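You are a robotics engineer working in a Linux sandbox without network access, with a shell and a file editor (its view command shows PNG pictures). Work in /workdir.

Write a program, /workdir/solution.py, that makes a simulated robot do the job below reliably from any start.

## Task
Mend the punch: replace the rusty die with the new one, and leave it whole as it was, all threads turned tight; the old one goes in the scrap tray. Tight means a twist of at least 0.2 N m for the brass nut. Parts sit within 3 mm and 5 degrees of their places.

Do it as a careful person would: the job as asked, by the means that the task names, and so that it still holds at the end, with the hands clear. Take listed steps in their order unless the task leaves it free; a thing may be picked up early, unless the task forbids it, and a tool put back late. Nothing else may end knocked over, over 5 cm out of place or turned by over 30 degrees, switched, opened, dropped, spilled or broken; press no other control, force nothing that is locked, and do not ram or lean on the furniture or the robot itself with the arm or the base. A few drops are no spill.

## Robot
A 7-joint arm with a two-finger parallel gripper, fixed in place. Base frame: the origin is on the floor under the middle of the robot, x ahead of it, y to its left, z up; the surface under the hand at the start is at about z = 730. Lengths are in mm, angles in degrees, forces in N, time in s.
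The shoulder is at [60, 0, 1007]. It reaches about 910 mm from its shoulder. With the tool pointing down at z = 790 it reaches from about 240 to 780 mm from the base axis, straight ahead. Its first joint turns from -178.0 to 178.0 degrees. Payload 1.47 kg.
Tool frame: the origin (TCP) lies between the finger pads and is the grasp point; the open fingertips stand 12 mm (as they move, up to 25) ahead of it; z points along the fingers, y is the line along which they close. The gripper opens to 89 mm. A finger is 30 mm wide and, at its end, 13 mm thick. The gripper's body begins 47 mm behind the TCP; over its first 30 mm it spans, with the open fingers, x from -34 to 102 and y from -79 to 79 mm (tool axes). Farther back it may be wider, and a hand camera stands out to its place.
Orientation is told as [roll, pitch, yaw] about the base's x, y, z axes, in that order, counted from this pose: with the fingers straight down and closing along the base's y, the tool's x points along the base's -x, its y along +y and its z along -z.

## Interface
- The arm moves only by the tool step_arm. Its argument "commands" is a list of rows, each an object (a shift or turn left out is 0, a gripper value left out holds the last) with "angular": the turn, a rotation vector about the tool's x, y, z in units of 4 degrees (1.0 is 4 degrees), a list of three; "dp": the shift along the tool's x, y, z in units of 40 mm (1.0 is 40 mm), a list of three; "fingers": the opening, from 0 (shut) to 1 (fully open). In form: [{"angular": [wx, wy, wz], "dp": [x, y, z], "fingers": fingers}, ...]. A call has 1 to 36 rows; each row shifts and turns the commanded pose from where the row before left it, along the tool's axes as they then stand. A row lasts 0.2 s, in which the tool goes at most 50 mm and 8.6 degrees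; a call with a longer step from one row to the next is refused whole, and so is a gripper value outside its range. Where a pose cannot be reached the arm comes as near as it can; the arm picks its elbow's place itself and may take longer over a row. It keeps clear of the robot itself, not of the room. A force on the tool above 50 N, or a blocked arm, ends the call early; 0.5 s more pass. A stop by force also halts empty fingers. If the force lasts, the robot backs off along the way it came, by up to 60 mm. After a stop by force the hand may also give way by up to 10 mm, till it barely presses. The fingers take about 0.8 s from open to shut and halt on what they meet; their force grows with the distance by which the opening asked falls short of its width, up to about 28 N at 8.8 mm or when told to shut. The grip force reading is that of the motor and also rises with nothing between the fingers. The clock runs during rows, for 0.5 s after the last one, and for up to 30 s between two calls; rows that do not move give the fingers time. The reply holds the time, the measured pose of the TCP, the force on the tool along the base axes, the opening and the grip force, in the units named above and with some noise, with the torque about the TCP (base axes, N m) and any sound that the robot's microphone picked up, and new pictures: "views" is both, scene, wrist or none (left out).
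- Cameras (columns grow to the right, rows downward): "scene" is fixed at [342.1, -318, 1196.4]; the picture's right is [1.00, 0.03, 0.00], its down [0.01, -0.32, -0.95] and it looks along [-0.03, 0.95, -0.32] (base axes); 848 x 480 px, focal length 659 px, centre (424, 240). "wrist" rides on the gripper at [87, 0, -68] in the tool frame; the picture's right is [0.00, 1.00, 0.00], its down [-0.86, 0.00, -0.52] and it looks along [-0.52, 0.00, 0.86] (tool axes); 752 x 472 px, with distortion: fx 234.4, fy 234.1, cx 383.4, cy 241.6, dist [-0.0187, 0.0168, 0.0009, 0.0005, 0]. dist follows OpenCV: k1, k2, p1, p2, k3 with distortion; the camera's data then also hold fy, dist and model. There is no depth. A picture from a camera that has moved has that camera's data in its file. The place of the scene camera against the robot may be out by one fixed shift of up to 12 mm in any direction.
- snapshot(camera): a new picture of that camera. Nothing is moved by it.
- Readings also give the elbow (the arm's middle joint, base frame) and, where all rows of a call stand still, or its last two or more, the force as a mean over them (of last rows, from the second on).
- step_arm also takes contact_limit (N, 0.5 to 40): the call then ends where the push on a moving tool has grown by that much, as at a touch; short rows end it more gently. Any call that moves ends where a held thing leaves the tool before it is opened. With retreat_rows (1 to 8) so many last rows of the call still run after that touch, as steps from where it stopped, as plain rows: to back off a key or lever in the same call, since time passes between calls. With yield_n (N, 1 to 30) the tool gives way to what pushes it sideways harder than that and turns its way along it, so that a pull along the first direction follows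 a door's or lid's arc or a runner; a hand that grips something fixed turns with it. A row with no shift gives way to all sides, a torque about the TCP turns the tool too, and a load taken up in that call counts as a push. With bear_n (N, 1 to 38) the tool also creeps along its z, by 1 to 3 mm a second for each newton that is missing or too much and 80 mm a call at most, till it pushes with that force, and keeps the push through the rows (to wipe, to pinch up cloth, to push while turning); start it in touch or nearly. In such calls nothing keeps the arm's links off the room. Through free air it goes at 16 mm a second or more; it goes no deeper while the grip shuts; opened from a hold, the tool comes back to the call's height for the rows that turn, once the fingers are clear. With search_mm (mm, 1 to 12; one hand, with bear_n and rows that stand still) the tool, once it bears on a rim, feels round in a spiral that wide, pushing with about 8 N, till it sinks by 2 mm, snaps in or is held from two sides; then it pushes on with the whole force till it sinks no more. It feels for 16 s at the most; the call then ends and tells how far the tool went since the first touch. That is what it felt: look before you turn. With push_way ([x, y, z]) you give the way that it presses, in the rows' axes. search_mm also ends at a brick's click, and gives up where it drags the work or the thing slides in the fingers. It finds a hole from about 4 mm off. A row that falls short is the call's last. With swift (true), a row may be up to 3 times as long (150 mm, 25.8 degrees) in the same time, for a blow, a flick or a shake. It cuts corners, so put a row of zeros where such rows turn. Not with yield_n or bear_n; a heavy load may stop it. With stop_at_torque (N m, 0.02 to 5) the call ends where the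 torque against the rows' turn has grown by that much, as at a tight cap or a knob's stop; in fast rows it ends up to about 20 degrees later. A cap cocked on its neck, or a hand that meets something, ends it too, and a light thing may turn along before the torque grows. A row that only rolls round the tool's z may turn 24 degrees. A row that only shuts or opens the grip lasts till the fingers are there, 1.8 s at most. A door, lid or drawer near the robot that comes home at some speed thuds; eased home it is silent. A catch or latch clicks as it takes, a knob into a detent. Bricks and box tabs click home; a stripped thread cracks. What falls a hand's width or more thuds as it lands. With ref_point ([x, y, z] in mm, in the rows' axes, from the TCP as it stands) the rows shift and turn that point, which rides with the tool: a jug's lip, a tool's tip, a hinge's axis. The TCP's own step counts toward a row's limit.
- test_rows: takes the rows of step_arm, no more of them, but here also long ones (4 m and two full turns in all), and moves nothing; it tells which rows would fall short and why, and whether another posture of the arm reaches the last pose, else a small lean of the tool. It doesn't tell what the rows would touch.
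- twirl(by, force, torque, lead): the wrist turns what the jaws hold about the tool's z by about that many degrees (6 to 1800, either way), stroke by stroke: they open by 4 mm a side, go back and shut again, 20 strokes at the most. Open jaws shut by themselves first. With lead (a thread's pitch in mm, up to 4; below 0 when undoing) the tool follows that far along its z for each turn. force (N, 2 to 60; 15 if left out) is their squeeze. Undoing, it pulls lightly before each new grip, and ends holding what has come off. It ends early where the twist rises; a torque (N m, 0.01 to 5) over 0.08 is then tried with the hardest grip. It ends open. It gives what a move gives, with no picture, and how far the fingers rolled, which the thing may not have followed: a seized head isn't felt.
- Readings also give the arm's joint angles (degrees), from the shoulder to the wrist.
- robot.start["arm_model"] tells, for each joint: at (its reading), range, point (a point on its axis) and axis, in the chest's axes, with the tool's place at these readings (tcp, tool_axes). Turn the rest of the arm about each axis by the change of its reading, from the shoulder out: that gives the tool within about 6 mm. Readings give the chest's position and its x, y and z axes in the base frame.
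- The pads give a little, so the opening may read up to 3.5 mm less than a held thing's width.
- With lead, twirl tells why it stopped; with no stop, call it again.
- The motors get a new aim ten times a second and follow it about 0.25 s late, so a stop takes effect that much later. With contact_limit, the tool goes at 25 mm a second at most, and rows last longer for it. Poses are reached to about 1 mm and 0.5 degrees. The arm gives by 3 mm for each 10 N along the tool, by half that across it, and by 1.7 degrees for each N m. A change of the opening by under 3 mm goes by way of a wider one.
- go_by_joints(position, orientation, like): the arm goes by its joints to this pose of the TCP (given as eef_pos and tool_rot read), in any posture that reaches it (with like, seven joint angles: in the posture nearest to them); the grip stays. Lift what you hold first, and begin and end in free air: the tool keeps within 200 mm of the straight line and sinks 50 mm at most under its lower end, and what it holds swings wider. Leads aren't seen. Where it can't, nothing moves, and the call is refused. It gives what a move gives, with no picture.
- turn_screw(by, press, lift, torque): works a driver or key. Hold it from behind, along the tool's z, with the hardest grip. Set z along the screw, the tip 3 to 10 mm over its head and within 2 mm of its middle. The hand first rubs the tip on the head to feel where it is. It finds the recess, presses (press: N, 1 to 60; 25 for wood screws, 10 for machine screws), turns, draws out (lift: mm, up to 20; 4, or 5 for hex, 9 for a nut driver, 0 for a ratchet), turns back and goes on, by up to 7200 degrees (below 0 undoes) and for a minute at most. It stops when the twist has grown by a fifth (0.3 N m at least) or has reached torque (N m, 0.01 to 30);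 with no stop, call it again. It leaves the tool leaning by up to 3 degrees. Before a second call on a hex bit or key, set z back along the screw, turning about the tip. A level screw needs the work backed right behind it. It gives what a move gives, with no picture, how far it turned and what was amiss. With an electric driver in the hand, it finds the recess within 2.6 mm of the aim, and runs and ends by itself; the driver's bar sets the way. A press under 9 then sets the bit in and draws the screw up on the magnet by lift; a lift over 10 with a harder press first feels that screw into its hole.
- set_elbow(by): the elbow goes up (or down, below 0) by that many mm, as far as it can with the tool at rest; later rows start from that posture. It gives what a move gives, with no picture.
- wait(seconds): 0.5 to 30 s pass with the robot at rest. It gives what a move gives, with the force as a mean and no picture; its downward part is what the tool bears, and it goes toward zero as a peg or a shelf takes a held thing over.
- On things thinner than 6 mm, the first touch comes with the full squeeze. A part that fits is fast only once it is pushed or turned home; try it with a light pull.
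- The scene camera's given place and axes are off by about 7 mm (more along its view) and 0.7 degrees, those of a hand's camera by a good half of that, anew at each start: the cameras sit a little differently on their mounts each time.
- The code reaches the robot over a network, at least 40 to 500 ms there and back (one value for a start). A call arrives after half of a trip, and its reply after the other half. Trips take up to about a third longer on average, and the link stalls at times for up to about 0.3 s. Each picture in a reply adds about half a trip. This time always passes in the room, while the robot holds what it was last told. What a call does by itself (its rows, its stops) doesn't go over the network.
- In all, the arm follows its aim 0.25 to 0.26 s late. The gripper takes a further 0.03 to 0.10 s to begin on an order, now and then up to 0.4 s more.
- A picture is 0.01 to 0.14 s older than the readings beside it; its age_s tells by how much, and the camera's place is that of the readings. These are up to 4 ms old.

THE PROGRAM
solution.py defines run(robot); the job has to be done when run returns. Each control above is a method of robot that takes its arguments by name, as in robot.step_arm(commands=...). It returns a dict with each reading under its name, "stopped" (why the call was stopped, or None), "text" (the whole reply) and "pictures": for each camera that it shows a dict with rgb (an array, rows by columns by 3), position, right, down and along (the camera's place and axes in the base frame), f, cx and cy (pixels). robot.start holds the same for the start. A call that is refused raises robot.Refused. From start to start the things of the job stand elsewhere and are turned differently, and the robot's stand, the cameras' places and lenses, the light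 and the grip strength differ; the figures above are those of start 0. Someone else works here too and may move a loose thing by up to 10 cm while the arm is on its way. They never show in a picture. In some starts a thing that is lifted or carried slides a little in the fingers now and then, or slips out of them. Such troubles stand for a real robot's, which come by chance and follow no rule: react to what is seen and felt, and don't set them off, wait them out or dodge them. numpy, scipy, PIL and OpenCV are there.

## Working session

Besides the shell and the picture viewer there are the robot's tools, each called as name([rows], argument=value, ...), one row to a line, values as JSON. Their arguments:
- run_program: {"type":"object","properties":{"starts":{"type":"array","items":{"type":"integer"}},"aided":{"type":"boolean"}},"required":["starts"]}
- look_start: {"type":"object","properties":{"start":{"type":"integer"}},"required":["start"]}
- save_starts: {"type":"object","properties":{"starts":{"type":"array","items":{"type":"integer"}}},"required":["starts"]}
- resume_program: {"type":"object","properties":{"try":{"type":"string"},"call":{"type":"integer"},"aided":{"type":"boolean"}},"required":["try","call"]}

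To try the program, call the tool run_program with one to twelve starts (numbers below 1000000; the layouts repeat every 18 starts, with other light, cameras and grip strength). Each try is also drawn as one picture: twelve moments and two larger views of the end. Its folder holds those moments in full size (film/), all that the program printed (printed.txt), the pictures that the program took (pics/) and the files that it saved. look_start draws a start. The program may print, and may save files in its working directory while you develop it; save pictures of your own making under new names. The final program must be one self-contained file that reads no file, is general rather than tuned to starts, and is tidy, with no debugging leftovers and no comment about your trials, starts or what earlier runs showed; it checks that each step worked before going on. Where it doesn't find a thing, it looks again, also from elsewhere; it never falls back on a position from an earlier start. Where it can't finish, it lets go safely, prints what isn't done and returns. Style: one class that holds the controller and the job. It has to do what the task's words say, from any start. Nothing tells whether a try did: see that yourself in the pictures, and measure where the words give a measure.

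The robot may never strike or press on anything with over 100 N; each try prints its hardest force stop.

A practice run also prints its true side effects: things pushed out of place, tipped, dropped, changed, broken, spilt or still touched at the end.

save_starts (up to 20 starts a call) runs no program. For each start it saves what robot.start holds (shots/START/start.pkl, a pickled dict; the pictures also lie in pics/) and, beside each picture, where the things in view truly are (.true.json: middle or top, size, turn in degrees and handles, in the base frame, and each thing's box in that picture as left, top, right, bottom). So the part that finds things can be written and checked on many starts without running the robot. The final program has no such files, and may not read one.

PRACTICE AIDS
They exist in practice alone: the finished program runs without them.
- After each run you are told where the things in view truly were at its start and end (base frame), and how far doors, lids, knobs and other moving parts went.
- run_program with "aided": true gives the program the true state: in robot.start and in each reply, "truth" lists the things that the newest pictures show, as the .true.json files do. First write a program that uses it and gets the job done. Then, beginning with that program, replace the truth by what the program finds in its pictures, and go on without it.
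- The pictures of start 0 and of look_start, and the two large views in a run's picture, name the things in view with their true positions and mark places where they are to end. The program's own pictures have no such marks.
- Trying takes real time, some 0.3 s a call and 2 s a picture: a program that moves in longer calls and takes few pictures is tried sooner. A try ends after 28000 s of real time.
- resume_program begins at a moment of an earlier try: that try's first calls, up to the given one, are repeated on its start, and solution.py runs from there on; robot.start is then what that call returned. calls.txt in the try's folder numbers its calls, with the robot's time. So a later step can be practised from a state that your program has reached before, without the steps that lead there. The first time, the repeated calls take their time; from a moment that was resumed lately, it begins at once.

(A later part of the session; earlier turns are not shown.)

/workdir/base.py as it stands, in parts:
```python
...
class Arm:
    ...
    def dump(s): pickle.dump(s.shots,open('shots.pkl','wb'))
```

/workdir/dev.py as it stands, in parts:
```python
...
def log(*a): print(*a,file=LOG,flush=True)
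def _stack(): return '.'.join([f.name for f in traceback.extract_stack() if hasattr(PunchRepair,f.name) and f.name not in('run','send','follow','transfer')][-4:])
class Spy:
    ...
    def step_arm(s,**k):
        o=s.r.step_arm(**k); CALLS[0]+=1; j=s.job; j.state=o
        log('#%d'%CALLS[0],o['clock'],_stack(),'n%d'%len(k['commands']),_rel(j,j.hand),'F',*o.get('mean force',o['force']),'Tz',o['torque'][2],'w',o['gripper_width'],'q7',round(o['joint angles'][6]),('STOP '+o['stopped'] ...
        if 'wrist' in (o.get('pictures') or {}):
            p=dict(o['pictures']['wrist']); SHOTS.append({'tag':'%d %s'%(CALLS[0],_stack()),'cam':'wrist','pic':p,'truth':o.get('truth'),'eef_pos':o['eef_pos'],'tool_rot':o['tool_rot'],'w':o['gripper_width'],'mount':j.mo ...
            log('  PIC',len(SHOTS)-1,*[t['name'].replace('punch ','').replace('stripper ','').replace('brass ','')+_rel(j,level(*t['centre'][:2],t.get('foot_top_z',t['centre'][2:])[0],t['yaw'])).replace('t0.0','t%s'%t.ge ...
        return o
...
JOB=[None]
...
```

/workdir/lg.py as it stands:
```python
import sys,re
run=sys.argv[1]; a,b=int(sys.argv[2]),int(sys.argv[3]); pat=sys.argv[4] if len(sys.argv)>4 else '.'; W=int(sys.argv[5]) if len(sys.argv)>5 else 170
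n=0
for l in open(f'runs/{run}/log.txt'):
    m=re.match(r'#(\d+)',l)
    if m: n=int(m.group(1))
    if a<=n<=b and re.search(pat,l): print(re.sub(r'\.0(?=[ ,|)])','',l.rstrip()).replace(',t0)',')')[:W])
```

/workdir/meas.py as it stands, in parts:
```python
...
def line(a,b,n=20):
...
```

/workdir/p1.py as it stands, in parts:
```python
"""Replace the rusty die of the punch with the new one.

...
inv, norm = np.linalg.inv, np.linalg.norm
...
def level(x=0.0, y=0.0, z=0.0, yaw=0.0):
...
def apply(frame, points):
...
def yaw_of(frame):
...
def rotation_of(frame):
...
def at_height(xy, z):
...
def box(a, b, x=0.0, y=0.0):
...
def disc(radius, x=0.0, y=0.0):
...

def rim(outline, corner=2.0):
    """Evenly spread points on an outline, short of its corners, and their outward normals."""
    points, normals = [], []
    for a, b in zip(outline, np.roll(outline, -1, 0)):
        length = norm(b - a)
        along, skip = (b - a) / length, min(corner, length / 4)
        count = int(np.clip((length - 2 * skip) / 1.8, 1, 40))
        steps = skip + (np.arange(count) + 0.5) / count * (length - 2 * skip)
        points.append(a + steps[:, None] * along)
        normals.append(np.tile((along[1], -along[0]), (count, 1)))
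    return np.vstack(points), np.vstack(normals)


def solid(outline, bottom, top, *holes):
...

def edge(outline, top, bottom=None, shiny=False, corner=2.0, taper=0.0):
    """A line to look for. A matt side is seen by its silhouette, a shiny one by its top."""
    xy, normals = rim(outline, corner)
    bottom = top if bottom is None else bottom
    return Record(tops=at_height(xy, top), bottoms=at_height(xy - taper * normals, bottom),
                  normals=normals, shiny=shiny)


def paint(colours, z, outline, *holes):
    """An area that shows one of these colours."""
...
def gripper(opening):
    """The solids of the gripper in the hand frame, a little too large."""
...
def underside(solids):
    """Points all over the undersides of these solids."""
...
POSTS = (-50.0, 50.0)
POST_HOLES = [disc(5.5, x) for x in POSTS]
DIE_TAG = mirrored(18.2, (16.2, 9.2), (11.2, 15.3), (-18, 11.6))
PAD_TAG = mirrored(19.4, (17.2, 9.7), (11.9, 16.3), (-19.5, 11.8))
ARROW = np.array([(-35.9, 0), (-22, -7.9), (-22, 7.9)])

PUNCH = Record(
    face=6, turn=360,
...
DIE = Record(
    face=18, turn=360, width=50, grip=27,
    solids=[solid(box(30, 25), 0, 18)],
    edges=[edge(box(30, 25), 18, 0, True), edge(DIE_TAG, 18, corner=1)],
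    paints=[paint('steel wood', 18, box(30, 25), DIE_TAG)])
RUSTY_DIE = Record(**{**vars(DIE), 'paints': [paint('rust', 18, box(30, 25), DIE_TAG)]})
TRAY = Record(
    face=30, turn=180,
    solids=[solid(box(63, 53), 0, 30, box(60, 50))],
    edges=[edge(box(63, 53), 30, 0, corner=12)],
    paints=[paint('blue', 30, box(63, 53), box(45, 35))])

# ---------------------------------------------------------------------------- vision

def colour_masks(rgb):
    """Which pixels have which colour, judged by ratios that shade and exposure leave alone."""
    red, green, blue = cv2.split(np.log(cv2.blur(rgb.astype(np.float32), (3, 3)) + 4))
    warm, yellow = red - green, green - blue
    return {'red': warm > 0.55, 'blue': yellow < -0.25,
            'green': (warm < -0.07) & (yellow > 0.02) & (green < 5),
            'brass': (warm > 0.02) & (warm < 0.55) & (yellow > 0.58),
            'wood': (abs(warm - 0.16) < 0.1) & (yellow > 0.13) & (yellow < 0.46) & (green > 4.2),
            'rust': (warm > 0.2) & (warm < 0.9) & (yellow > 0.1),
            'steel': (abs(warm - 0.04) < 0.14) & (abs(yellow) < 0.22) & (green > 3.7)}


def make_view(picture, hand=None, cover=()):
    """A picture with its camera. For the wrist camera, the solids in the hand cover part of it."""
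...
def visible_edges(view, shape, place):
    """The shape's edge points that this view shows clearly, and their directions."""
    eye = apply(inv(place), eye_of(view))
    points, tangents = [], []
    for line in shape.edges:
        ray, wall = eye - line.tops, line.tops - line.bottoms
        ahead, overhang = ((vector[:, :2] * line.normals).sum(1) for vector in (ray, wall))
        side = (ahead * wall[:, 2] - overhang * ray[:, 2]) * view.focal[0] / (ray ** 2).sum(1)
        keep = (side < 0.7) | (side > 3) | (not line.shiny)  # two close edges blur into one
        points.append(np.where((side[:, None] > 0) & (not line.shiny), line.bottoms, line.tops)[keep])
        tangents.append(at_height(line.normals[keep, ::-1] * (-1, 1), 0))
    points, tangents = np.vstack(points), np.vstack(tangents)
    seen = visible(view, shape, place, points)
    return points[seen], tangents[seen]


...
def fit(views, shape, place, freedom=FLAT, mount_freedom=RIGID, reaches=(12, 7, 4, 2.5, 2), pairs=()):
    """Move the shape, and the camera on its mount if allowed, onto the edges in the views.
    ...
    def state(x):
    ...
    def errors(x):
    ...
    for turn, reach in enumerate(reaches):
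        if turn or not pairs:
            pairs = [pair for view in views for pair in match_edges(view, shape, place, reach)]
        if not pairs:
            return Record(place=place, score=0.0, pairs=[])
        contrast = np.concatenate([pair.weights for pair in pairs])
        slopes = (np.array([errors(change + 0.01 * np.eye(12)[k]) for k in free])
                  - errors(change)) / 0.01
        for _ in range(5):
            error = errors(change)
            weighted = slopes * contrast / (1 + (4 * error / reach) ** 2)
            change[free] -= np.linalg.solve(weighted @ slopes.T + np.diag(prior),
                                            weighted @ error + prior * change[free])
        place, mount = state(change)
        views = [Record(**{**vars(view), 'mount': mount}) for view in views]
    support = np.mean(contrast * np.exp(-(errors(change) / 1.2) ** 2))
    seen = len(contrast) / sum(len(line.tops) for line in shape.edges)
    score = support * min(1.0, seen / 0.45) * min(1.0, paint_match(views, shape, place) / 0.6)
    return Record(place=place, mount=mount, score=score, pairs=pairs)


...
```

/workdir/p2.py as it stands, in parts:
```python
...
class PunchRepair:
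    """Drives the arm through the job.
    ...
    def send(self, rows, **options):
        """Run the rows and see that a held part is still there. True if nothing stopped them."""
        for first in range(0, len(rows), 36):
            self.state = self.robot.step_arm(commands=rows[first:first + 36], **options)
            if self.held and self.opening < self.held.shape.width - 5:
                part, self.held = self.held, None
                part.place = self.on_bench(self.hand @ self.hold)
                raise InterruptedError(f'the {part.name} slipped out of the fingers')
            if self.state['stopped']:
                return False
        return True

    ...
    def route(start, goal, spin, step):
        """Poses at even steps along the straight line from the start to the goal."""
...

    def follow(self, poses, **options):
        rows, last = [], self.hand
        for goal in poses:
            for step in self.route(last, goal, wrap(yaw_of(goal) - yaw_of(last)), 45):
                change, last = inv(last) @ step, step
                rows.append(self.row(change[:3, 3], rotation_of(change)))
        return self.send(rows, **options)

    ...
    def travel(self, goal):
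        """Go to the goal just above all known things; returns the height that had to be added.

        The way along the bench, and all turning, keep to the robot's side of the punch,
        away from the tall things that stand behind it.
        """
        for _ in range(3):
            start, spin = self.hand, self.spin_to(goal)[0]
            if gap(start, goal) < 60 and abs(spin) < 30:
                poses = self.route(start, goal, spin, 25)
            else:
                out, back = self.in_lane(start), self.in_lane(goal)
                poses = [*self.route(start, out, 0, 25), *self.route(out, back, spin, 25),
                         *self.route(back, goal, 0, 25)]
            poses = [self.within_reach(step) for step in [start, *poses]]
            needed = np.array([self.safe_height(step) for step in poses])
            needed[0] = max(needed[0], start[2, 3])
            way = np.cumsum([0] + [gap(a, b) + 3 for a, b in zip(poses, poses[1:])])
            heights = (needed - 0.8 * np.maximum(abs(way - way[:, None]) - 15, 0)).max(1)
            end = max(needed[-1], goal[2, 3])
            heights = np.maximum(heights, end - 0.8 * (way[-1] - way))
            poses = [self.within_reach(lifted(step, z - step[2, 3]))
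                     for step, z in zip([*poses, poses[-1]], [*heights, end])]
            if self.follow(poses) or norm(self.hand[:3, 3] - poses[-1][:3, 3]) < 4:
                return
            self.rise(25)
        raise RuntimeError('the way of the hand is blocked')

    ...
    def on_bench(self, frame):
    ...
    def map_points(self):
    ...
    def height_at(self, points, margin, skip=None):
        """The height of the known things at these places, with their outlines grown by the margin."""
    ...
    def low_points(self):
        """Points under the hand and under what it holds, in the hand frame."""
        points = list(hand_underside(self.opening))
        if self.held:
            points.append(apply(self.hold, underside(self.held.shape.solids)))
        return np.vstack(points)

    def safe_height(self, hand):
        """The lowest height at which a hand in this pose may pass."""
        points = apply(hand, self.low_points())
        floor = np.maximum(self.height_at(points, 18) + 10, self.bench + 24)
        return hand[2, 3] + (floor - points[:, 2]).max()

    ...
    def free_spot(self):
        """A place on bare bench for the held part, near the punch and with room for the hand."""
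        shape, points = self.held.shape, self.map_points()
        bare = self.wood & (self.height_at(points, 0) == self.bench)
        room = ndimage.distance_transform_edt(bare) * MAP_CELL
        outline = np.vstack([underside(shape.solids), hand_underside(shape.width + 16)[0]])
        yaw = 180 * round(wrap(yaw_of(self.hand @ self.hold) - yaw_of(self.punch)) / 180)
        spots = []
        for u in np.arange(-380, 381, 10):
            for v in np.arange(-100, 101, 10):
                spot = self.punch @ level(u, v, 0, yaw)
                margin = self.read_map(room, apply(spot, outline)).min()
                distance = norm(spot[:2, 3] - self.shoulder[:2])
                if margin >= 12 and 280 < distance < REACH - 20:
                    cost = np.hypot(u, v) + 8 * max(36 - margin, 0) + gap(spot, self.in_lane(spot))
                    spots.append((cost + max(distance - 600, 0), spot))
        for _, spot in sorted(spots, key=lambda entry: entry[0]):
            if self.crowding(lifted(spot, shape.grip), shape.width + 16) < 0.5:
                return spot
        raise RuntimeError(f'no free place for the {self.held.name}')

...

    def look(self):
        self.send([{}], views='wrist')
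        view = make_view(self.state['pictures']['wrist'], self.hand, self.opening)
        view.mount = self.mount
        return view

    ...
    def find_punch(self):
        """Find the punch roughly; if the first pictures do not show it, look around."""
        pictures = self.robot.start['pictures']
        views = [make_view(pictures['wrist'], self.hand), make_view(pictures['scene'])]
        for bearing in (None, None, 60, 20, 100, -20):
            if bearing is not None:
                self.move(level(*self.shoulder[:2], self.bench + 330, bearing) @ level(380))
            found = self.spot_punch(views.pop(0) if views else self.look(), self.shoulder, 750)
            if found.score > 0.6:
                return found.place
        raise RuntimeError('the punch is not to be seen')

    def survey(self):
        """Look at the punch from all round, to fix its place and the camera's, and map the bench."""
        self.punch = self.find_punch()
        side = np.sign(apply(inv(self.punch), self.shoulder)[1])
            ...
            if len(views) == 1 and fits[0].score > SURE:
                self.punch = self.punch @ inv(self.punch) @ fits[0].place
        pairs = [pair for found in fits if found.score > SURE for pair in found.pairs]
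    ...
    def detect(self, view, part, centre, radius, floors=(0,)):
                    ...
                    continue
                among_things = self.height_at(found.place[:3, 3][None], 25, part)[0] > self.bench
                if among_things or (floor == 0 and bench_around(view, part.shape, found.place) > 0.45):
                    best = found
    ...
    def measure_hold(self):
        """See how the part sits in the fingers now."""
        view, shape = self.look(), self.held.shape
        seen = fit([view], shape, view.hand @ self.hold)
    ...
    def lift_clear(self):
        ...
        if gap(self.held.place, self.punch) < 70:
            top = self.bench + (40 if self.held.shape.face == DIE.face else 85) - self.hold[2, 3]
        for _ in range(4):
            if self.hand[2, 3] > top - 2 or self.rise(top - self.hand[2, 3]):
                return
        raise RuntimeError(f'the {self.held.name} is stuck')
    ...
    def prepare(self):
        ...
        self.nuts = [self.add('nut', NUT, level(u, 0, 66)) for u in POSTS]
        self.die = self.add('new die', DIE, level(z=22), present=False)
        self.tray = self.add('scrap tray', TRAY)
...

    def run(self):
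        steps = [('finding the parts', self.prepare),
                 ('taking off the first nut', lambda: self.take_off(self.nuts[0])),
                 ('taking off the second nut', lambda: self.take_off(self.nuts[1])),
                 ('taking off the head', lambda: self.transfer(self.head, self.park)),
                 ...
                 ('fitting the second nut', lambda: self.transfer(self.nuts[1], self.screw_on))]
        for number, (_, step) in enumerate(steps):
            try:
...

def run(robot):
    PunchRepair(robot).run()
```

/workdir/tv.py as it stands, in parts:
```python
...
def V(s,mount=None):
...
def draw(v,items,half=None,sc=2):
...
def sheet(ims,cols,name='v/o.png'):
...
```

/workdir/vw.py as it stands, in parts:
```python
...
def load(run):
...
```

```bash
cd /workdir && cat > t6.py <<'E'
from tv import *
sets=[]
for run,c in (('022_start1',(302,623,730,-130)),('022_start9',(558,238,730,-174))):
    S=load(run); M=S[8]['mount']; idx=[0,1,2,3]+[i for i,s in enumerate(S) if 'scrap.look' in s['tag']][:1]
    sets.append(([V(S[i],M) for i in idx],level(*c)))
R=[]
for d in (0,0.5,1,1.5,2,2.5):
  for b in (-1,0,1,2):
    for h in (28,30,32):
        TRAY.edges=[edge(box(63+d,53+d),h,0,corner=12,taper=d-b)]; TRAY.solids=[solid(box(60,50),0,h)]
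        R.append((round(np.mean([fit(vs,TRAY,T,reaches=(5,3,2)).score for vs,T in sets]),2),d,b,h))
print(sorted(R)[::-1][:6])
S=load('022_start1'); ims=[]
_,d,b,h=max(R); TRAY.edges=[edge(box(63+d,53+d),h,0,corner=12,taper=d-b)]
for i in (2,19): ims.append(draw(V(S[i],S[8]['mount']),[(TRAY,sets[0][1])],(300,260),2.2))
v=V(S[18]); t=[t for t in S[18]['truth'] if t['name']=='rusty die'][0]; ims.append(draw(v,[(RUSTY_DIE,level(*t['centre'][:2],t['centre'][2]-9,t['yaw']))],(300,260),4))
sheet(ims,3)
E
python t6.py
```

```text
[(np.float64(0.82), 2.5, 1, 28), (np.float64(0.79), 2, 2, 28), (np.float64(0.79), 1.5, 1, 30), (np.float64(0.78), 2.5, 0, 28), (np.float64(0.78), 2, 1, 28), (np.float64(0.78), 1, 1, 30)]
```

View /workdir/v/o.png

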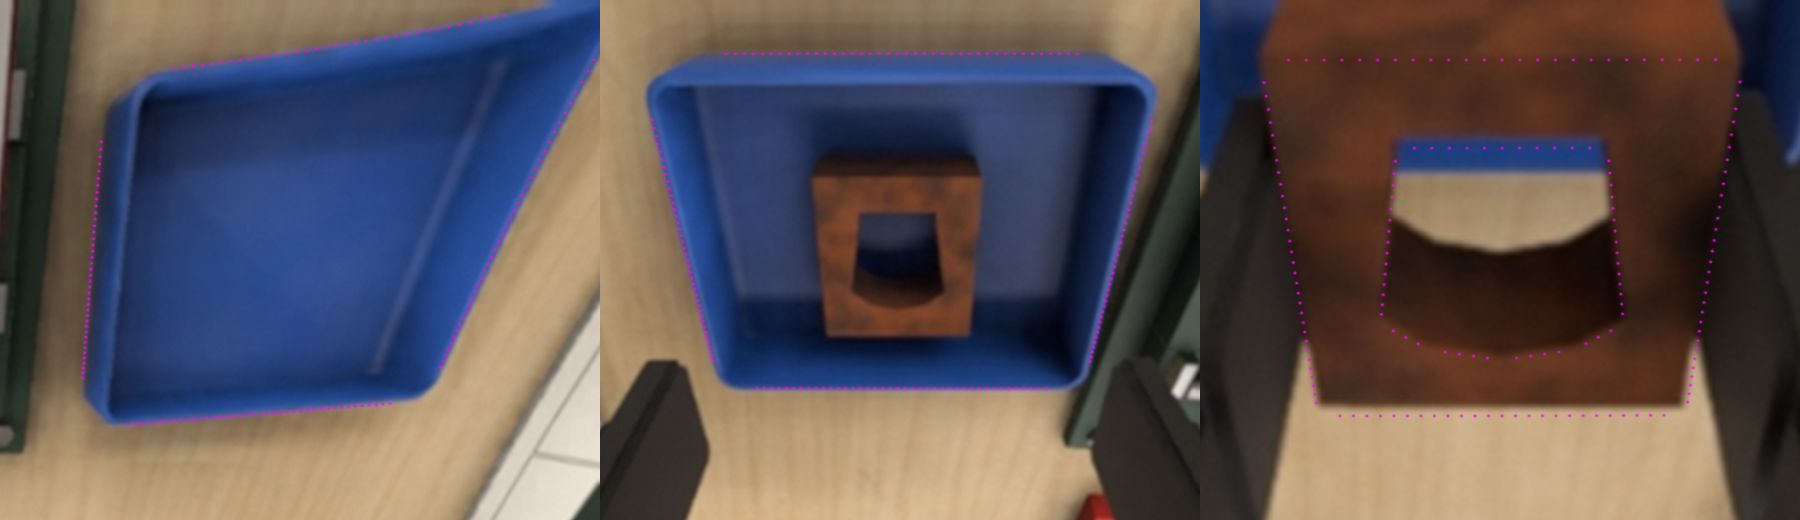

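```bash
cd /workdir && python - <<'E'
s=open('p1.py').read()
def rep(a,b,n=1):
    global s
    assert a in s,a
    s=s.replace(a,b)
rep(", corner=2.0, taper=0.0):",", corner=2.0):")
rep("at_height(xy - taper * normals, bottom)","at_height(xy, bottom)")
rep('''        ray, wall = eye - line.tops, line.tops - line.bottoms
        ahead, overhang = ((vector[:, :2] * line.normals).sum(1) for vector in (ray, wall))
        side = (ahead * wall[:, 2] - overhang * ray[:, 2]) * view.focal[0] / (ray ** 2).sum(1)
''','''        ray, wall = eye - line.tops, (line.tops - line.bottoms)[:, 2]
        side = (ray[:, :2] * line.normals).sum(1) * wall * view.focal[0] / (ray ** 2).sum(1)
''')
a=s.index("PUNCH = Record("); b=s.index("# ---------------------------------------------------------------------------- vision")
s=s[:a]+'''

def shape_of(solids, edges=(), paints=(), face=0, turn=360, width=0, grip=0, slack=1.2):
    """A model. Its face is the height of its main outline, and a turn by so many degrees maps it
    onto itself (0: any). The fingers close on its width, with the hand at the height of the grip.
    The slack is how many pixels its edges may be out.
    """
    return Record(solids=solids, edges=edges, paints=paints, face=face, turn=turn, width=width,
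                  grip=grip, slack=slack, low=underside(solids))


PUNCH = shape_of(
    [solid(box(95, 50), 0, 6), solid(box(72, 36), 6, 22), solid(box(65, 26), 22, 66),
     solid(disc(15), 78, 88), solid(box(19, 10, 0, -42), 6, 22),
     *[solid(disc(13.1, x), 71, 81) for x in POSTS]],
    [edge(box(95, 50), 6, 0), *[edge(disc(13.1, x), 81, 71) for x in POSTS],
     *[edge(disc(4.1, x), 80.5) for x in POSTS]],
    [paint('green', 6, box(95, 50), box(72, 60)), paint('red', 66, ARROW),
     *[paint('brass', 81, disc(13, x), disc(4, x)) for x in POSTS]],
    face=6)
BASE = shape_of(
    [solid(box(95, 50), 0, 12), solid(box(72, 36), 6, 22), solid(box(37, 32), 22, 30, box(21, 40)),
     *[solid(disc(4, x), 22, 80) for x in POSTS]])
NUT = shape_of(
    [solid(disc(13.1), 5, 15), solid(disc(8), 0, 5)],
    [edge(disc(13.1), 15, 5), edge(disc(4.15), 15)],
    [paint('brass', 15, disc(13.1), disc(4.2))],
    face=15, turn=0, width=26.4, grip=27.5)
HEAD = shape_of(
    [solid(box(64, 22), 11, 23), solid(box(18, 15), 0, 11), solid(disc(8), 23, 36),
     solid(disc(15), 36, 45)],
    [edge(box(64, 22), 23, 11, True), edge(ARROW, 23), *[edge(hole, 23) for hole in POST_HOLES]],
    [paint('steel', 23, box(64, 22), ARROW, *POST_HOLES), paint('red', 23, ARROW),
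     paint('steel', 23, -ARROW)],
    face=23, width=44, grip=36)
PAD = shape_of(
    [solid(box(64, 25), 0, 14)],
    [edge(box(64, 25), 14, 0), edge(PAD_TAG, 14), *[edge(hole, 14) for hole in POST_HOLES]],
    [paint('red', 14, box(64, 25), PAD_TAG, *POST_HOLES)],
    face=14, width=50, grip=25.5)
NEW_DIE, RUSTY_DIE = (shape_of(
    [solid(box(30, 25), 0, 18)],
    [edge(box(30, 25), 18, 0, True), edge(DIE_TAG, 18, corner=1)],
    [paint(colours, 18, box(30, 25), DIE_TAG)],
    face=18, width=50, grip=27) for colours in ('steel wood', 'rust'))
TRAY = shape_of(
    [solid(box(64.3, 54.3), 0, 30, box(60, 50)), solid(box(60, 50), 0, 4)],
    [edge(box(64.3, 54.3), 30, 0, corner=12)],
    [paint('blue', 30, box(64, 54), box(45, 35))],
    face=30, turn=180, slack=2.5)

'''+s[b:]
rep("errors(change) / 1.2)","errors(change) / shape.slack)")
rep("'rust': (warm > 0.2) & (warm < 0.9) & (yellow > 0.1)","'rust': (warm > 0.26) & (warm < 1.0) & (yellow > 0.1)")
open('p1.py','w').write(s)

s=open('p2.py').read()
rep("apply(self.hold, underside(self.held.shape.solids))","apply(self.hold, self.held.shape.low)")
rep("np.vstack([underside(shape.solids), hand_underside","np.vstack([shape.low, hand_underside")
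rep("self.height_at(points, 18) + 10","self.height_at(points, 18) + 13")
rep('''        view = make_view(self.state['pictures']['wrist'], self.hand, self.opening)
''','''        cover = gripper(self.opening)
        if self.held and past_held:
            corners = apply(self.hold, self.held.shape.low)
            cover.append(solid(box(*np.abs(corners[:, :2]).max(0) + 3), corners[:, 2].min(), 0))
        view = make_view(self.state['pictures']['wrist'], self.hand, cover)
''')
rep("def look(self):","def look(self, past_held=True):")
rep("view, shape = self.look(), self.held.shape","view, shape = self.look(past_held=False), self.held.shape")
rep("make_view(pictures['wrist'], self.hand)","make_view(pictures['wrist'], self.hand, gripper(self.opening))")
rep('''                among_things = self.height_at(found.place[:3, 3][None], 25, part)[0] > self.bench
''','''                among_things = self.height_at(found.place[:3, 3][None], 25, part)[0] > self.bench
''')
rep("part.place = self.on_bench(self.hand @ self.hold)","part.place = self.hand @ self.hold")
rep("(40 if self.held.shape.face == DIE.face else 85)","(40 if self.held.shape in (NEW_DIE, RUSTY_DIE) else 85)")
rep("self.held.shape in (NEW_DIE, RUSTY_DIE)","self.held is self.die or self.held is self.rusty")
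rep("'new die', DIE","'new die', NEW_DIE")
rep("for _ in range(5):\n            error = inv(self.hand) @ goal\n            if norm(error[:2, 3]) < 0.3 and abs(error[2, 3]) < 1 and norm(rotation_of(error)) < 0.4:","for _ in range(4):\n            error = inv(self.hand) @ goal\n            if norm(error[:2, 3]) < 0.6 and abs(error[2, 3]) < 1.5 and norm(rotation_of(error)) < 0.7:")
rep('''                poses = self.route(start, goal, spin, 25)''','''                poses = self.route(start, goal, spin, 18)''')
rep('''[*self.route(start, out, 0, 25), *self.route(out, back, spin, 25),
                         *self.route(back, goal, 0, 25)]''','''[*self.route(start, out, 0, 18), *self.route(out, back, spin, 18),
                         *self.route(back, goal, 0, 18)]''')
rep("for step, z in zip([*poses, poses[-1]], [*heights, end])]\n            if self.follow(poses)","for step, z in zip([*poses, poses[-1]], [*heights, end])]\n            if self.follow(poses, 24)")
rep("def follow(self, poses, **options):","def follow(self, poses, longest=45, **options):")
rep("yaw_of(last)), 45):","yaw_of(last)), longest):")
rep('''    def run(self):
        steps = [(''','''    def steps(self):
        return [(''')
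rep('''        for number, (_, step) in enumerate(steps):''','''
    def run(self):
        steps = self.steps()
        for number, (_, step) in enumerate(steps):''')
rep("self.punch = self.punch @ inv(self.punch) @ fits[0].place","self.punch = fits[0].place")
open('p2.py','w').write(s)

s=open('dev.py').read()
a=s.index("def run(robot):")
s=s[:a]+'''STATES={}; RESUME=None
#RESUME
_SH=dict(BASE=BASE,NUT=NUT,HEAD=HEAD,PAD=PAD,NEW_DIE=NEW_DIE,RUSTY_DIE=RUSTY_DIE,TRAY=TRAY)
def _save(j,k):
    for t in j.things: t.key=[n for n,v in _SH.items() if v is t.shape][0]
    STATES[k]=(CALLS[0],pickle.dumps({a:b for a,b in vars(j).items() if a not in('robot','state')})); log('== step',k,'at call',CALLS[0])
def run(robot):
    s=Spy(robot); first=0
    if RESUME:
        import base64,zlib
        first,CALLS[0],blob=pickle.loads(zlib.decompress(base64.b64decode(RESUME)))
        j=PunchRepair.__new__(PunchRepair); j.__dict__.update(pickle.loads(blob)); j.robot=s; j.state=robot.start
        for t in j.things: t.shape=_SH[t.key]
    else: j=PunchRepair(s)
    s.job=JOB[0]=j; st=j.steps()
    PunchRepair.steps=lambda self:[(n,(lambda k=k,f=f:(_save(j,k),f()))) for k,(n,f) in enumerate(st) if k>=first]
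    try: j.run()
    except Exception: traceback.print_exc(file=sys.stdout)
    finally:
        for x in SHOTS: x['pic']['rgb']=cv2.imencode('.png',x['pic']['rgb'])[1]
        pickle.dump(SHOTS,open('shots.pkl','wb')); pickle.dump(STATES,open('states.pkl','wb'))
        if hasattr(j,'clutter'): cv2.imwrite('map.png',np.dstack([j.wood*255,np.clip(j.clutter-730,0,255),(j.height_at(j.map_points(),0)-730)*2.8]).astype(np.uint8))
'''
rep("f.name not in('run','send','follow','transfer')][-4:]","f.name not in('run','send','follow','transfer','move','steps')][-3:]")
rep("o['stopped'][:110].replace","o['stopped'].split('; the comm')[0][:110].replace")
open('dev.py','w').write(s)
E
cat > mk.py <<'E'
import sys,pickle,base64,zlib,ast
d=open('dev.py').read()
if len(sys.argv)>2:
    k=int(sys.argv[2]); c,b=pickle.load(open(f'runs/{sys.argv[1]}/states.pkl','rb'))[k]; print('resume at call',c)
    d=d.replace('#RESUME','RESUME=%r'%base64.b64encode(zlib.compress(pickle.dumps((k,c,b)))))
s=open('p1.py').read()+open('p2.py').read()+('' if sys.argv[1:]==['final'] else d); ast.parse(s); open('solution.py','w').write(s)
E
python mk.py; python -c "
import solution" && rm -f log.txt; python lg.py 022_start9 0 260 '> (dete|meas|free|appr)|STOP.*(limit|left)|loosen n7' 120
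```

```text
  > detect ('new die', (), '(186.7,107.3,0|-61.2)', 0.87)
  > detect ('scrap tray', (), '(54.9,141.7,-4.9|96.6,t1.9)', 0.92)
#30 58.9 take_off.loosen n7 (-50.2,0.6,93.8|-89.2,t0.3) F -0.9 1.6 0.8 Tz 0.13 w 26.9 q7 38 STOP row 2: the torque grew 
#69 102.5 take_off.loosen n7 (-49.1,0.5,94.6|17.1) F 2.1 -0.1 1 Tz 0.04 w 26.2 q7 -64
  > free_spot (150,0,0|180)
  > measure_hold ('(-0,0,-27.8|-0,t0.1)', '(149.3,0.2,24.4|-179.9,t0.4)')
#137 237.2 take_off.loosen n7 (50,-0.7,92.7|-75.3,t0.4) F 0.3 -0.3 0.6 Tz 0.16 w 26 q7 21 STOP row 4: the torque grew by
#178 282.4 take_off.loosen n7 (49.7,0,93.9|17,t0.6) F -4.9 -0.2 3.6 Tz -0.04 w 26.8 q7 -71
  > free_spot (-150,-0,0|0)
  > measure_hold ('(-0.2,-0.1,-27.3|0)', '(-150.8,0.6,24.9|-0,t0.3)')
  > approach ('head', '(0.1,-0.6,43|-0.1)')
  > free_spot (190,-80,0|0)
  > measure_hold ('(-0.4,-0,-36.8|0,t0.1)', '(188.5,-79.6,25.3|-0.1)')
  > approach ('pad', '(-0.4,-0.7,40|-0)')
  > free_spot (-200,-80,0|0)
  > measure_hold ('(1,0.1,-26.4|0.2,t0.4)', '(-197.8,-80.9,23|0.4,t0.1)')
```

run_program(starts=[4,3], aided=true)

```text
start 4: the program ran to its end; ended at 898 s after 450 calls; force stops 0; side effects: none; picture: runs/023_start4/film.png
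truly, at the start (base frame, mm): die middle [282.0, 573.0, 739.0], turned 150.0 degrees; stripper pad middle [127.0, 537.0, 777.0], turned -45.0 degrees; punch head middle [127.0, 537.0, 795.0], turned -45.0 degrees; brass nut middle [92.0, 573.0, 803.0], turned -45.0 degrees; brass nut middle [163.0, 502.0, 803.0], turned -45.0 degrees; rusty die middle [127.0, 537.0, 761.0], turned -45.0 degrees; scrap tray top [28.0, 792.0, 734.0], turned -45.0 degrees
truly, at the end (base frame, mm): die middle [127.0, 537.0, 761.0], turned -45.0 degrees; stripper pad middle [127.0, 537.0, 779.0], turned -45.0 degrees; punch head middle [126.0, 538.0, 797.0], turned -45.0 degrees; brass nut middle [92.0, 573.0, 803.0], turned 53.0 degrees; brass nut middle [163.0, 502.0, 809.0], turned -144.0 degrees; rusty die middle [29.0, 802.0, 743.0], turned -44.0 degrees; scrap tray top [28.0, 792.0, 734.0], turned -45.0 degrees; scrap tray middle [28.0, 792.0, 745.0], turned -45.0 degrees; leaflet middle [296.0, 896.0, 863.0], turned -44.0 degrees
The punch has its new die, and the rusty one is in the scrap tray.

start 3: the program ran to its end; ended at 818 s after 484 calls; force stops 0; side effects: none; picture: runs/023_start3/film.png
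truly, at the start (base frame, mm): die middle [529.0, 530.0, 739.0], turned -103.0 degrees; stripper pad middle [339.0, 537.0, 777.0], turned -45.0 degrees; punch head middle [339.0, 537.0, 795.0], turned -45.0 degrees; brass nut middle [304.0, 573.0, 803.0], turned -45.0 degrees; brass nut middle [375.0, 502.0, 803.0], turned -45.0 degrees; rusty die middle [339.0, 537.0, 761.0], turned -45.0 degrees; scrap tray top [240.0, 792.0, 734.0], turned -45.0 degrees
truly, at the end (base frame, mm): die middle [339.0, 537.0, 761.0], turned -45.0 degrees; stripper pad middle [339.0, 537.0, 778.0], turned -45.0 degrees; punch head middle [339.0, 538.0, 797.0], turned -45.0 degrees; brass nut middle [304.0, 573.0, 803.0], turned 11.0 degrees; brass nut middle [375.0, 502.0, 807.0], turned -141.0 degrees; rusty die middle [240.0, 798.0, 743.0], turned -136.0 degrees; scrap tray top [240.0, 792.0, 734.0], turned -45.0 degrees; scrap tray middle [240.0, 792.0, 745.0], turned -45.0 degrees; leaflet middle [496.0, 851.0, 863.0], turned -58.0 degrees
The punch has its new die, and the rusty one is in the scrap tray.
```

```bash
cd /workdir && grep == runs/023_start4/log.txt | tr '\n' ' '; python lg.py 023_start4 150 500 'PIC|>|STOP|insert|push_home|screw_on n|==' 150 | grep -v "screw_on n3" | awk '/== step 5/{p=1} p' | head -130
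```

```text
== step 0 at call 0 == step 1 at call 12 == step 2 at call 112 == step 3 at call 179 == step 4 at call 195 == step 5 at call 210 == step 6 at call 228 == step 7 at call 246 == step 8 at call 263 == step 9 at call 284 == step 10 at call 383 == step 5 at call 210
  PIC 12 rusty die(-0.4,0.6,22|-0)
  > resting_fit approach (0,0,22|0.3) 0.87
  > approach ('rusty die', '(0,0,22|0.3)')
  PIC 13 rusty die(-257,113.2,63|2,t22) scrap tray(-249.9,110.4,0|-0)
  > resting_fit approach (-249.7,109.6,0|-180) 0.97
  > approach ('scrap tray', '(-249.7,109.6,0|-180)')
  PIC 14 rusty die(-257,113.2,64|2,t22) scrap tray(-249.9,110.4,0|-0)
  > fit measure_hold (-260.1,115.2,77.9|0.2,t22.1) 0.72
  > measure_hold ('(-0.3,0.3,-27.5|179.8,t0.4)', '(-260.1,115.2,77.9|0.2,t22.1)')
#223 468.9 scrap.set_down.lower n17 (-250.7,112.1,43.7|-179.6,t20.7) F 0.9 0.7 -2.4 Tz -0.03 w 50.1 q7 142 STOP row 17: touch
  PIC 15 rusty die(-256.2,118.2,4|1) scrap tray(-249.9,110.4,0|-0)
  > detect ('rusty die', ((4,),), '(-255.4,117.6,4|1)', 0.95)
== step 6 at call 228
  PIC 16 die(84.6,134.9,0|-165)
  > resting_fit approach (84.2,134.6,0|-164.9) 0.88
  > approach ('new die', '(84.2,134.6,0|-164.9)')
  PIC 17 die(-0.4,0.6,94|-0)
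  > fit measure_hold (-0.7,-0.1,94.2|-0.5,t0.3) 0.84
  > measure_hold ('(0.6,0,-27.9|-0.1,t0.1)', '(-0.7,-0.1,94.2|-0.5,t0.3)')
#240 512.5 insert.enter.settle n3 (-0.4,0.7,63|0.1,t0.3) F 0.3 -0.1 -2.5 Tz 0.01 w 49.8 q7 -34
#241 513.7 insert.enter.settle n1 (-1,0.2,60.4|0.2,t0.2) F -1 1.4 -2.8 Tz 0.07 w 49.8 q7 -33
#242 515.5 insert.push_home.lower n4 (-0.4,-0.2,50.1|0.1,t0.1) F 0.9 1.6 0.9 Tz -0.06 w 49.8 q7 -32
#243 517.6 insert.let_go.set_fingers n1 (-0.4,-0.4,50|-0,t0.2) F 0.22 0.82 0.2 Tz 0.01 w 61.6 q7 -32
#244 520.1 insert.rise n8 (-0,-1.5,86.6|-0,t0.1) F -0.6 0.6 1.2 Tz -0.01 w 61.6 q7 -34
#245 521.6 insert.set_fingers n1 (-0.1,-1.4,86.4|0.5,t0.1) F -0.12 -0.15 -0.13 Tz 0.02 w 88.3 q7 -35
#246 522.8 insert.look n1 (-0,-1.3,86.4|0.5,t0.1) F 0.06 -0.09 0.03 Tz 0.03 w 88.3 q7 -35
  PIC 18 die(0.3,-0.1,22|-0)
  > resting_fit insert (0.1,-0.4,22|-0) 0.89
== step 7 at call 246
  PIC 19 pad(259.1,1.1,0|-0)
  > resting_fit approach (259.1,0.8,0|0.5) 0.85
  > approach ('pad', '(259.1,0.8,0|0.5)')
  PIC 20 die(0.3,-0.1,22|-0) pad(0.3,-2.9,90|-0)
  > fit measure_hold (-0.2,-3.1,90.7|-0.1,t0.1) 0.78
  > measure_hold ('(0.2,-0.3,-26.8|-0.2,t0.6)', '(0.1,-2.9,90.1|-0.1,t0.4)')
#257 548.6 insert.enter.settle n1 (-0.7,1,108.7|0.1,t0.2) F 0.2 -0.4 -0.5 Tz 0.01 w 49.7 q7 -35
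#258 549.7 insert.enter.settle n1 (-0.6,0.8,109.8|0.1,t1.1) F -0.1 0.9 -0.2 Tz -0.01 w 49.7 q7 -36
#259 553.1 insert.push_home.lower n12 (-0.2,1.1,66|0.2,t0.3) F -1.6 -2.9 2.7 Tz -0.14 w 49.7 q7 -33
#260 554.9 insert.let_go.set_fingers n1 (-0.2,1.1,65.9|0.2,t0.3) F -0.33 -0.06 0.13 Tz -0.03 w 61.2 q7 -33
#261 557.4 insert.rise n8 (0.2,2,105.7|0.2,t0.2) F 0.6 -0.1 0.2 Tz 0.03 w 61.2 q7 -35
#262 558.9 insert.set_fingers n1 (0.3,1.9,105.3|0.2,t0.3) F 0.02 -0.05 -0.08 Tz -0.01 w 89 q7 -35
#263 560 insert.look n1 (0.3,1.9,105.3|0.2,t0.3) F -0.19 -0.04 0.06 Tz 0 w 89 q7 -35
  PIC 21 die(0.3,-0.1,22|-0) pad(0.3,1.3,40|-0)
  > resting_fit insert (-0.1,0.8,40|-0) 0.88
== step 8 at call 263
  PIC 22 head(-189.9,-89.8,0|-0)
  > resting_fit approach (-190.2,-89.7,0|-0) 0.87
  > approach ('head', '(-190.2,-89.7,0|-0)')
  PIC 23 die(0.3,-0.1,22|-0) pad(0.3,1.3,40|-0) head(1.8,-2.9,83|-0)
  > fit measure_hold (1.4,-3.2,83.3|0.3) 0.83
  > measure_hold ('(0.4,-0.5,-35.9|0,t0.1)', '(1.4,-3.2,83.3|0.3)')
#277 588.5 insert.enter.settle n1 (0.8,1,107|-0.2,t0.2) F -0.4 0.4 -2.4 Tz -0.03 w 44 q7 -36
#278 589.6 insert.enter.settle n1 (-0.6,1.2,108|-0.2,t0.2) F -0.4 -0.7 -2.3 Tz 0.01 w 44 q7 -36
#279 590.7 insert.enter.settle n1 (-0.9,0.4,106.6|0.3,t0.5) F 0.3 1.4 -3.4 Tz 0.01 w 44 q7 -35
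#280 593.2 insert.push_home.lower n8 (-0.6,0,78.9|0.2,t0.2) F 0.5 1.5 0.8 Tz -0.05 w 44 q7 -34
#281 595.3 insert.let_go.set_fingers n1 (-0.2,-0.1,78.9|0.1,t0.2) F 0.18 -0.11 -0.53 Tz 0.02 w 55.5 q7 -34
#282 597.8 insert.rise n8 (-0.8,-0.5,115.4|0.1,t0.2) F -0.5 -0.6 -0.3 Tz -0.01 w 55.5 q7 -36
#283 599.3 insert.set_fingers n1 (-1.2,-0.2,115.5|0.1,t0.2) F -0.12 0.01 0.21 Tz 0.05 w 88.8 q7 -36
#284 600.4 insert.look n1 (-1.2,-0.2,115.5|0.1,t0.2) F 0.07 0.16 -0.17 Tz -0.01 w 88.8 q7 -36
  PIC 24 die(0.3,-0.1,22|-0) pad(0.3,1.3,40|-0) head(0.3,-0.1,43|-0)
  > resting_fit insert (-0.2,-0.3,43|0.2) 0.89
== step 9 at call 284
  PIC 25 nut(148.8,1.2,0|-55)
  > resting_fit approach (149.1,0.9,0|179.9) 0.95
  > approach ('nut', '(149.1,0.9,0|179.9)')
  PIC 26 nut(-49.2,1.3,98|-25)
  > fit measure_hold (-49.5,1.3,98|119.3,t0.5) 0.96
  > measure_hold ('(1.3,0.3,-28.1|0,t0.2)', '(-49.5,1.3,98|119.3,t0.5)')
#304 635.9 screw_on.push_home.lower n3 (-48.5,-0.6,102.5|119.6,t0.1) F 0.4 0 -0.1 Tz 0 w 26.6 q7 -141
#310 646 screw_on n13 (-49.3,0.6,100.8|-165.4,t0.1) F 0.1 -0.2 2.9 Tz 0.03 w 26.5 q7 120
#315 656.9 screw_on n13 (-49.5,0.3,99.5|171.5,t0.2) F -1 -0.8 1.9 Tz 0.01 w 26.9 q7 141
#320 668.2 screw_on n13 (-50,0.5,99.2|169.6,t0.1) F 1.2 1.3 4.8 Tz 0.05 w 26.9 q7 143
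#325 679.8 screw_on n13 (-49.7,0.4,98.5|170) F 0.8 -5.7 5.2 Tz 0.04 w 26.8 q7 143
#330 691.9 screw_on n13 (-50,0.2,96|170.2,t0.1) F 2.4 1.2 0.1 Tz 0.06 w 26 q7 143
#335 703.1 screw_on n13 (-49.5,0.1,95.1|170.1,t0.2) F 1.4 -0.6 2.2 Tz -0.05 w 26.8 q7 143
#340 714.5 screw_on n13 (-48.7,0.1,93.1|170.3,t0.1) F 1.1 0.3 -0.8 Tz -0.01 w 26.5 q7 142
#345 726.2 screw_on n13 (-48.9,0.9,92.3|-151.8,t0.2) F 1 0.2 0.5 Tz -0.05 w 26.9 q7 108 STOP row 12: the torque grew by the amount asked
== step 10 at call 383
  PIC 27 nut(149.5,-80.1,0|-27)
  > resting_fit approach (149.5,-80.1,0|179.8) 0.95
  > approach ('nut', '(149.5,-80.1,0|179.8)')
  PIC 28 nut(52,0.6,97|103)
  > fit measure_hold (51.6,0.7,97.1|98.6,t0.2) 0.97
  > measure_hold ('(1.7,0.3,-28|-0,t0.1)', '(51.6,0.7,97.1|98.6,t0.2)')
#401 819.1 screw_on.push_home.lower n3 (50.7,-2,101.6|98.7,t0.4) F 0.5 0.2 0.1 Tz 0.01 w 26.9 q7 -132 STOP row 3: touch
#407 828.9 screw_on n13 (50.9,0.2,101.2|-176.6,t0.2) F -2.3 -0.6 1.2 Tz 0.04 w 26.7 q7 123
#412 839.8 screw_on n13 (50.4,0.1,101.4|-44.5,t0.1) F 0.4 -0.6 0 Tz -0.12 w 26.7 q7 -2 STOP row 7: the torque grew by the amount asked
```

View /workdir/runs/023_start4/film.png

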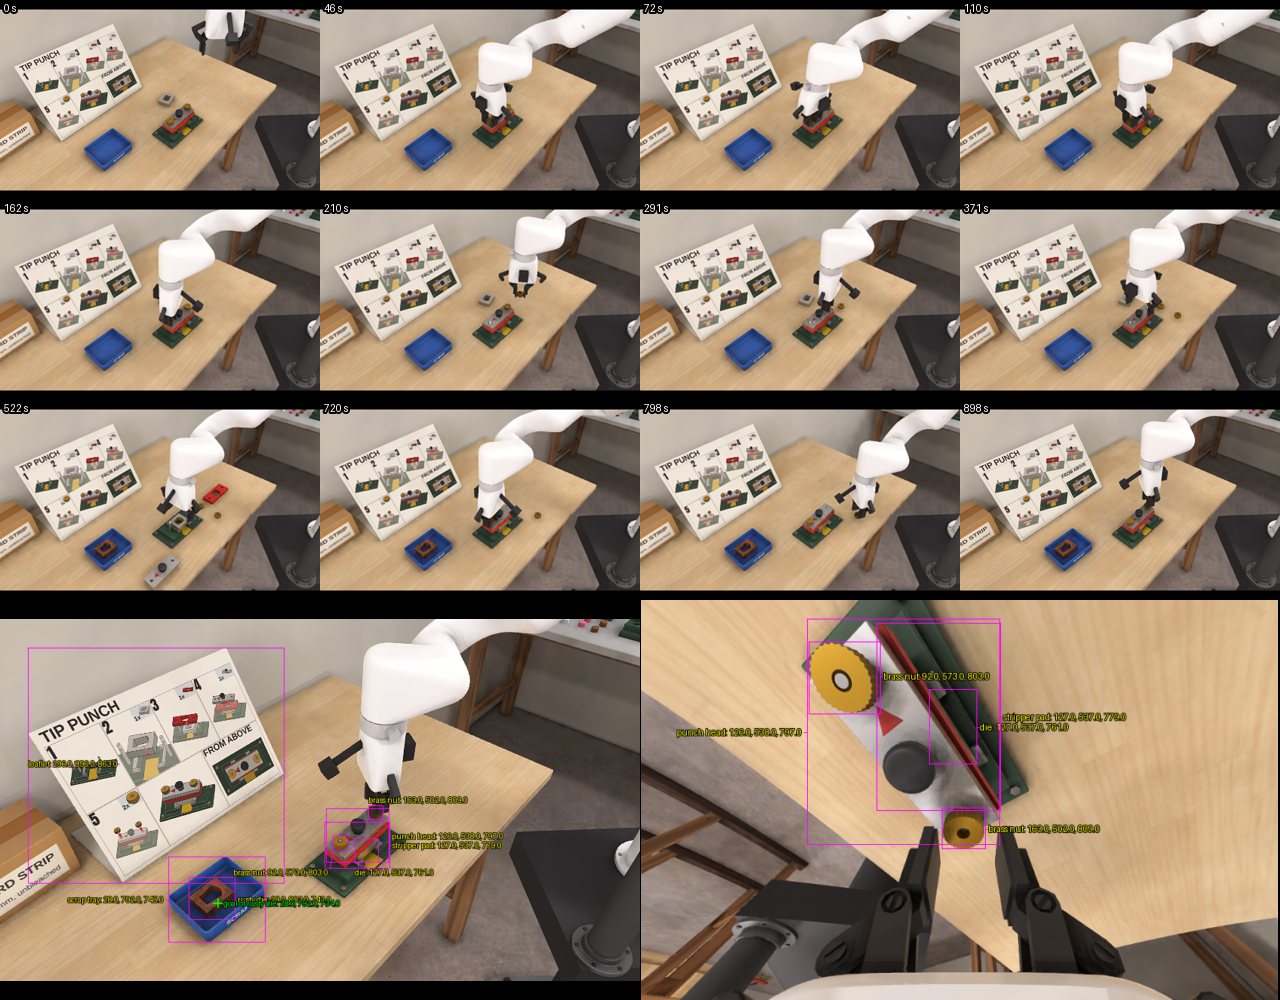

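```bash
cd /workdir && for r in 023_start4 023_start3; do grep "screw_on n3" runs/$r/log.txt | awk '{for(i=1;i<=NF;i++) if($i=="Tz") printf "%s ",$(i+1); if(NR%8==0) printf "| "; if (NR%24==0) print ""}'; done; python lg.py 023_start3 250 500 'meas|push_home|screw_on n13|fit insert|enter' 150 | tail -42; grep -c . runs/023_start3/calls.txt; tail -3 runs/023_start3/calls.txt | cut -c1-200
```

```text
-0.04 0.02 0.03 0.04 0.0 0.03 0.05 0.05 | 0.04 0.05 0.03 0.05 0.03 0.04 0.07 0.05 | 0.04 0.04 0.05 0.03 0.04 0.1 0.11 0.08 | 
0.07 0.07 0.1 0.12 0.08 0.12 0.1 0.06 | 0.12 0.11 0.11 0.16 0.13 0.11 0.1 0.13 | 0.13 0.2 0.13 0.14 0.13 0.13 0.17 0.13 | 
0.02 0.05 -0.03 0.01 0.03 0.03 0.05 0.02 | 0.06 0.05 0.02 0.05 0.06 0.08 0.11 0.12 | 0.09 0.04 0.06 0.02 0.09 0.07 0.09 0.12 | 
0.06 0.03 0.02 0.06 0.03 0.11 0.06 0.05 | 0.09 0.06 0.08 0.02 0.03 0.1 0.03 0.08 | 0.06 0.07 0.08 0.07 0.08 0.07 0.05 0.07 | 
#287 504.6 enter.hover.travel n22 (-0.8,-1.4,118|0.2,t0.3) F -0.2 -0.13 -0.8 Tz -0.02 w 50.3 q7 -64
#288 505.5 hover.measure_hold.look n1 (-0.6,-1.3,118|0.2,t0.3) F 0.01 0.11 -0.99 Tz 0 w 50.3 q7 -64
  > fit measure_hold (-0.6,-1.1,93|0.2,t0.3) 0.79
  > measure_hold ('(-0.4,0.1,-24.5|-0.1,t0.1)', '(-1,-1.1,93.5|0.1,t0.3)')
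#289 508.7 insert.enter.settle n1 (0.4,0.1,106.4|0.1,t0.4) F 0.2 -0.3 -1.6 Tz -0.03 w 50.3 q7 -65
#290 511.6 insert.push_home.lower n11 (0.7,0.4,64|0.1,t0.2) F 0.5 -0.3 2 Tz 0.01 w 50.3 q7 -63
  > resting_fit insert (0.1,0.3,40|-0) 0.89
#305 537.5 enter.hover.travel n17 (0.1,-0.6,118.6|-0.2) F 0.5 0.4 -2.5 Tz 0.01 w 43.9 q7 -64
#306 538.3 hover.measure_hold.look n1 (-0.2,-0.8,118.3|-0.2) F 0.46 -0.12 -2.71 Tz 0.01 w 43.9 q7 -64
  > fit measure_hold (0.3,-1,82.5|-0,t0.1) 0.76
  > measure_hold ('(0.9,-0.3,-36.6|0.2,t0.6)', '(0.7,-1.1,81.7|0,t0.6)')
#307 542 insert.enter.settle n1 (-0.3,-0.2,107.8|-0.2,t0.6) F 0.2 0.5 -1.9 Tz -0.01 w 43.9 q7 -64
#308 542.9 insert.enter.settle n1 (-2,0.4,108.1|-0.2,t0.8) F 0.2 -0.3 -3 Tz 0.01 w 43.9 q7 -64
#309 543.8 insert.enter.settle n1 (-0.1,-0.5,107.7|-0.2,t0.7) F -0.5 0 -3.4 Tz 0.01 w 43.9 q7 -64
#310 544.7 insert.enter.settle n1 (-0.7,-0.1,108.3|-0.2,t0.3) F -0.4 0.7 -2.9 Tz -0.01 w 43.9 q7 -64
#311 547 insert.push_home.lower n8 (-0.8,0.4,79.2|-0.3,t0.6) F 1.6 -0.7 0 Tz 0 w 43.9 q7 -63
  > resting_fit insert (-0.3,0.6,43|-0.1) 0.9
#327 573.5 enter.hover.travel n3 (-49.6,-1.5,125.5|85,t0.1) F -0.4 0.6 -1.6 Tz -0.02 w 26.8 q7 -138
#328 574.4 hover.measure_hold.look n1 (-49.6,-1.5,125.4|85,t0.1) F -0.08 -0.03 -0.49 Tz 0.02 w 26.8 q7 -138
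  > fit measure_hold (-49.7,-1,98|85,t0.1) 0.96
  > measure_hold ('(0.4,0.1,-27.4|0,t0.2)', '(-49.7,-1,98|85,t0.1)')
#329 576 screw_on.enter.settle n1 (-50.3,-0.5,109.3|85,t0.1) F 0.4 -0.1 -0.6 Tz 0.01 w 26.8 q7 -138
#330 577.7 screw_on.push_home.lower n3 (-49.8,-0.3,100.5|85,t0.5) F -0.5 -0.7 -1.6 Tz 0.01 w 26.8 q7 -137 STOP row 3: touch
#336 586.2 screw_on n13 (-48.7,0.2,101.8|164.4,t0.2) F -0.3 -0.6 3.5 Tz 0.04 w 26.2 q7 121
#341 595.9 screw_on n13 (-49.9,0.7,100.6|142.1,t0.3) F -0.4 2.1 2.3 Tz 0.04 w 26.4 q7 141
#346 606 screw_on n13 (-49.3,-0.1,98.3|139.7,t0.1) F 0.8 -2.5 2 Tz 0.03 w 26.6 q7 143
#351 616.3 screw_on n13 (-49.6,0.4,98|140.4,t0.2) F 1.8 -1.8 4.1 Tz 0.05 w 25.9 q7 143
#356 626.7 screw_on n13 (-49.9,0.4,96.5|140.4,t0.1) F 1.2 -2 3.4 Tz -0.01 w 26.6 q7 144
#361 636.8 screw_on n13 (-49.4,0,95.9|141,t0.1) F 1.5 -1.4 3.3 Tz 0.02 w 26.8 q7 143
#366 647.2 screw_on n13 (-49.9,0.7,94|141.3,t0.3) F 0 0.1 2.4 Tz 0 w 26.3 q7 143
#371 656.5 screw_on n13 (-50.7,-0.7,93.1|-132.7,t0.2) F -1 0.5 1 Tz -0.03 w 25.8 q7 64 STOP row 10: the torque grew by the amount asked
#421 727.6 enter.hover.travel n3 (50.1,0.1,125.9|73.6,t0.3) F -0.8 0.1 -0.7 Tz -0.02 w 26.5 q7 -136
#422 728.5 hover.measure_hold.look n1 (50.1,0.1,125.8|73.6,t0.3) F -0.23 0.13 -0.45 Tz 0.02 w 26.5 q7 -136
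  > fit measure_hold (49.7,-0.1,96.9|73.6,t0.3) 0.96
  > measure_hold ('(-0.3,0.5,-28.9|0,t0.4)', '(49.7,-0.1,96.9|73.6,t0.3)')
#423 730.1 screw_on.enter.settle n1 (50.2,-0.2,110.9|73.6,t0.5) F -0.9 -0.6 -1 Tz 0 w 26.5 q7 -136
#424 730.9 screw_on.enter.settle n1 (50.5,0.8,111.2|73.6,t0.7) F -0.4 -0.8 -1 Tz 0.02 w 26.5 q7 -135
#425 732.2 screw_on.push_home.lower n3 (50.1,0.8,102.6|73.6,t0.6) F -0.2 1.8 -0.4 Tz 0 w 26.5 q7 -135
#431 740.5 screw_on n13 (50.1,0.4,101|155,t0.5) F -0.2 2.3 2 Tz -0.02 w 26.4 q7 121
#436 750.2 screw_on n13 (50.4,0.1,100.1|132.7,t0.3) F 1.8 -0.3 1.9 Tz 0.02 w 27 q7 142
#441 760 screw_on n13 (50.4,0.3,98.9|131.9,t0.1) F 0.9 -1.9 2.2 Tz 0.03 w 26.9 q7 142
#446 769.1 screw_on n13 (50.5,0.5,99|-37.5,t0.1) F -0.9 -0.4 0.2 Tz 0.02 w 26.4 q7 -33 STOP row 5: the torque grew by the amount asked
484
482 815.0 s step_arm
483 816.5 s step_arm
484 818.4 s step_arm
```

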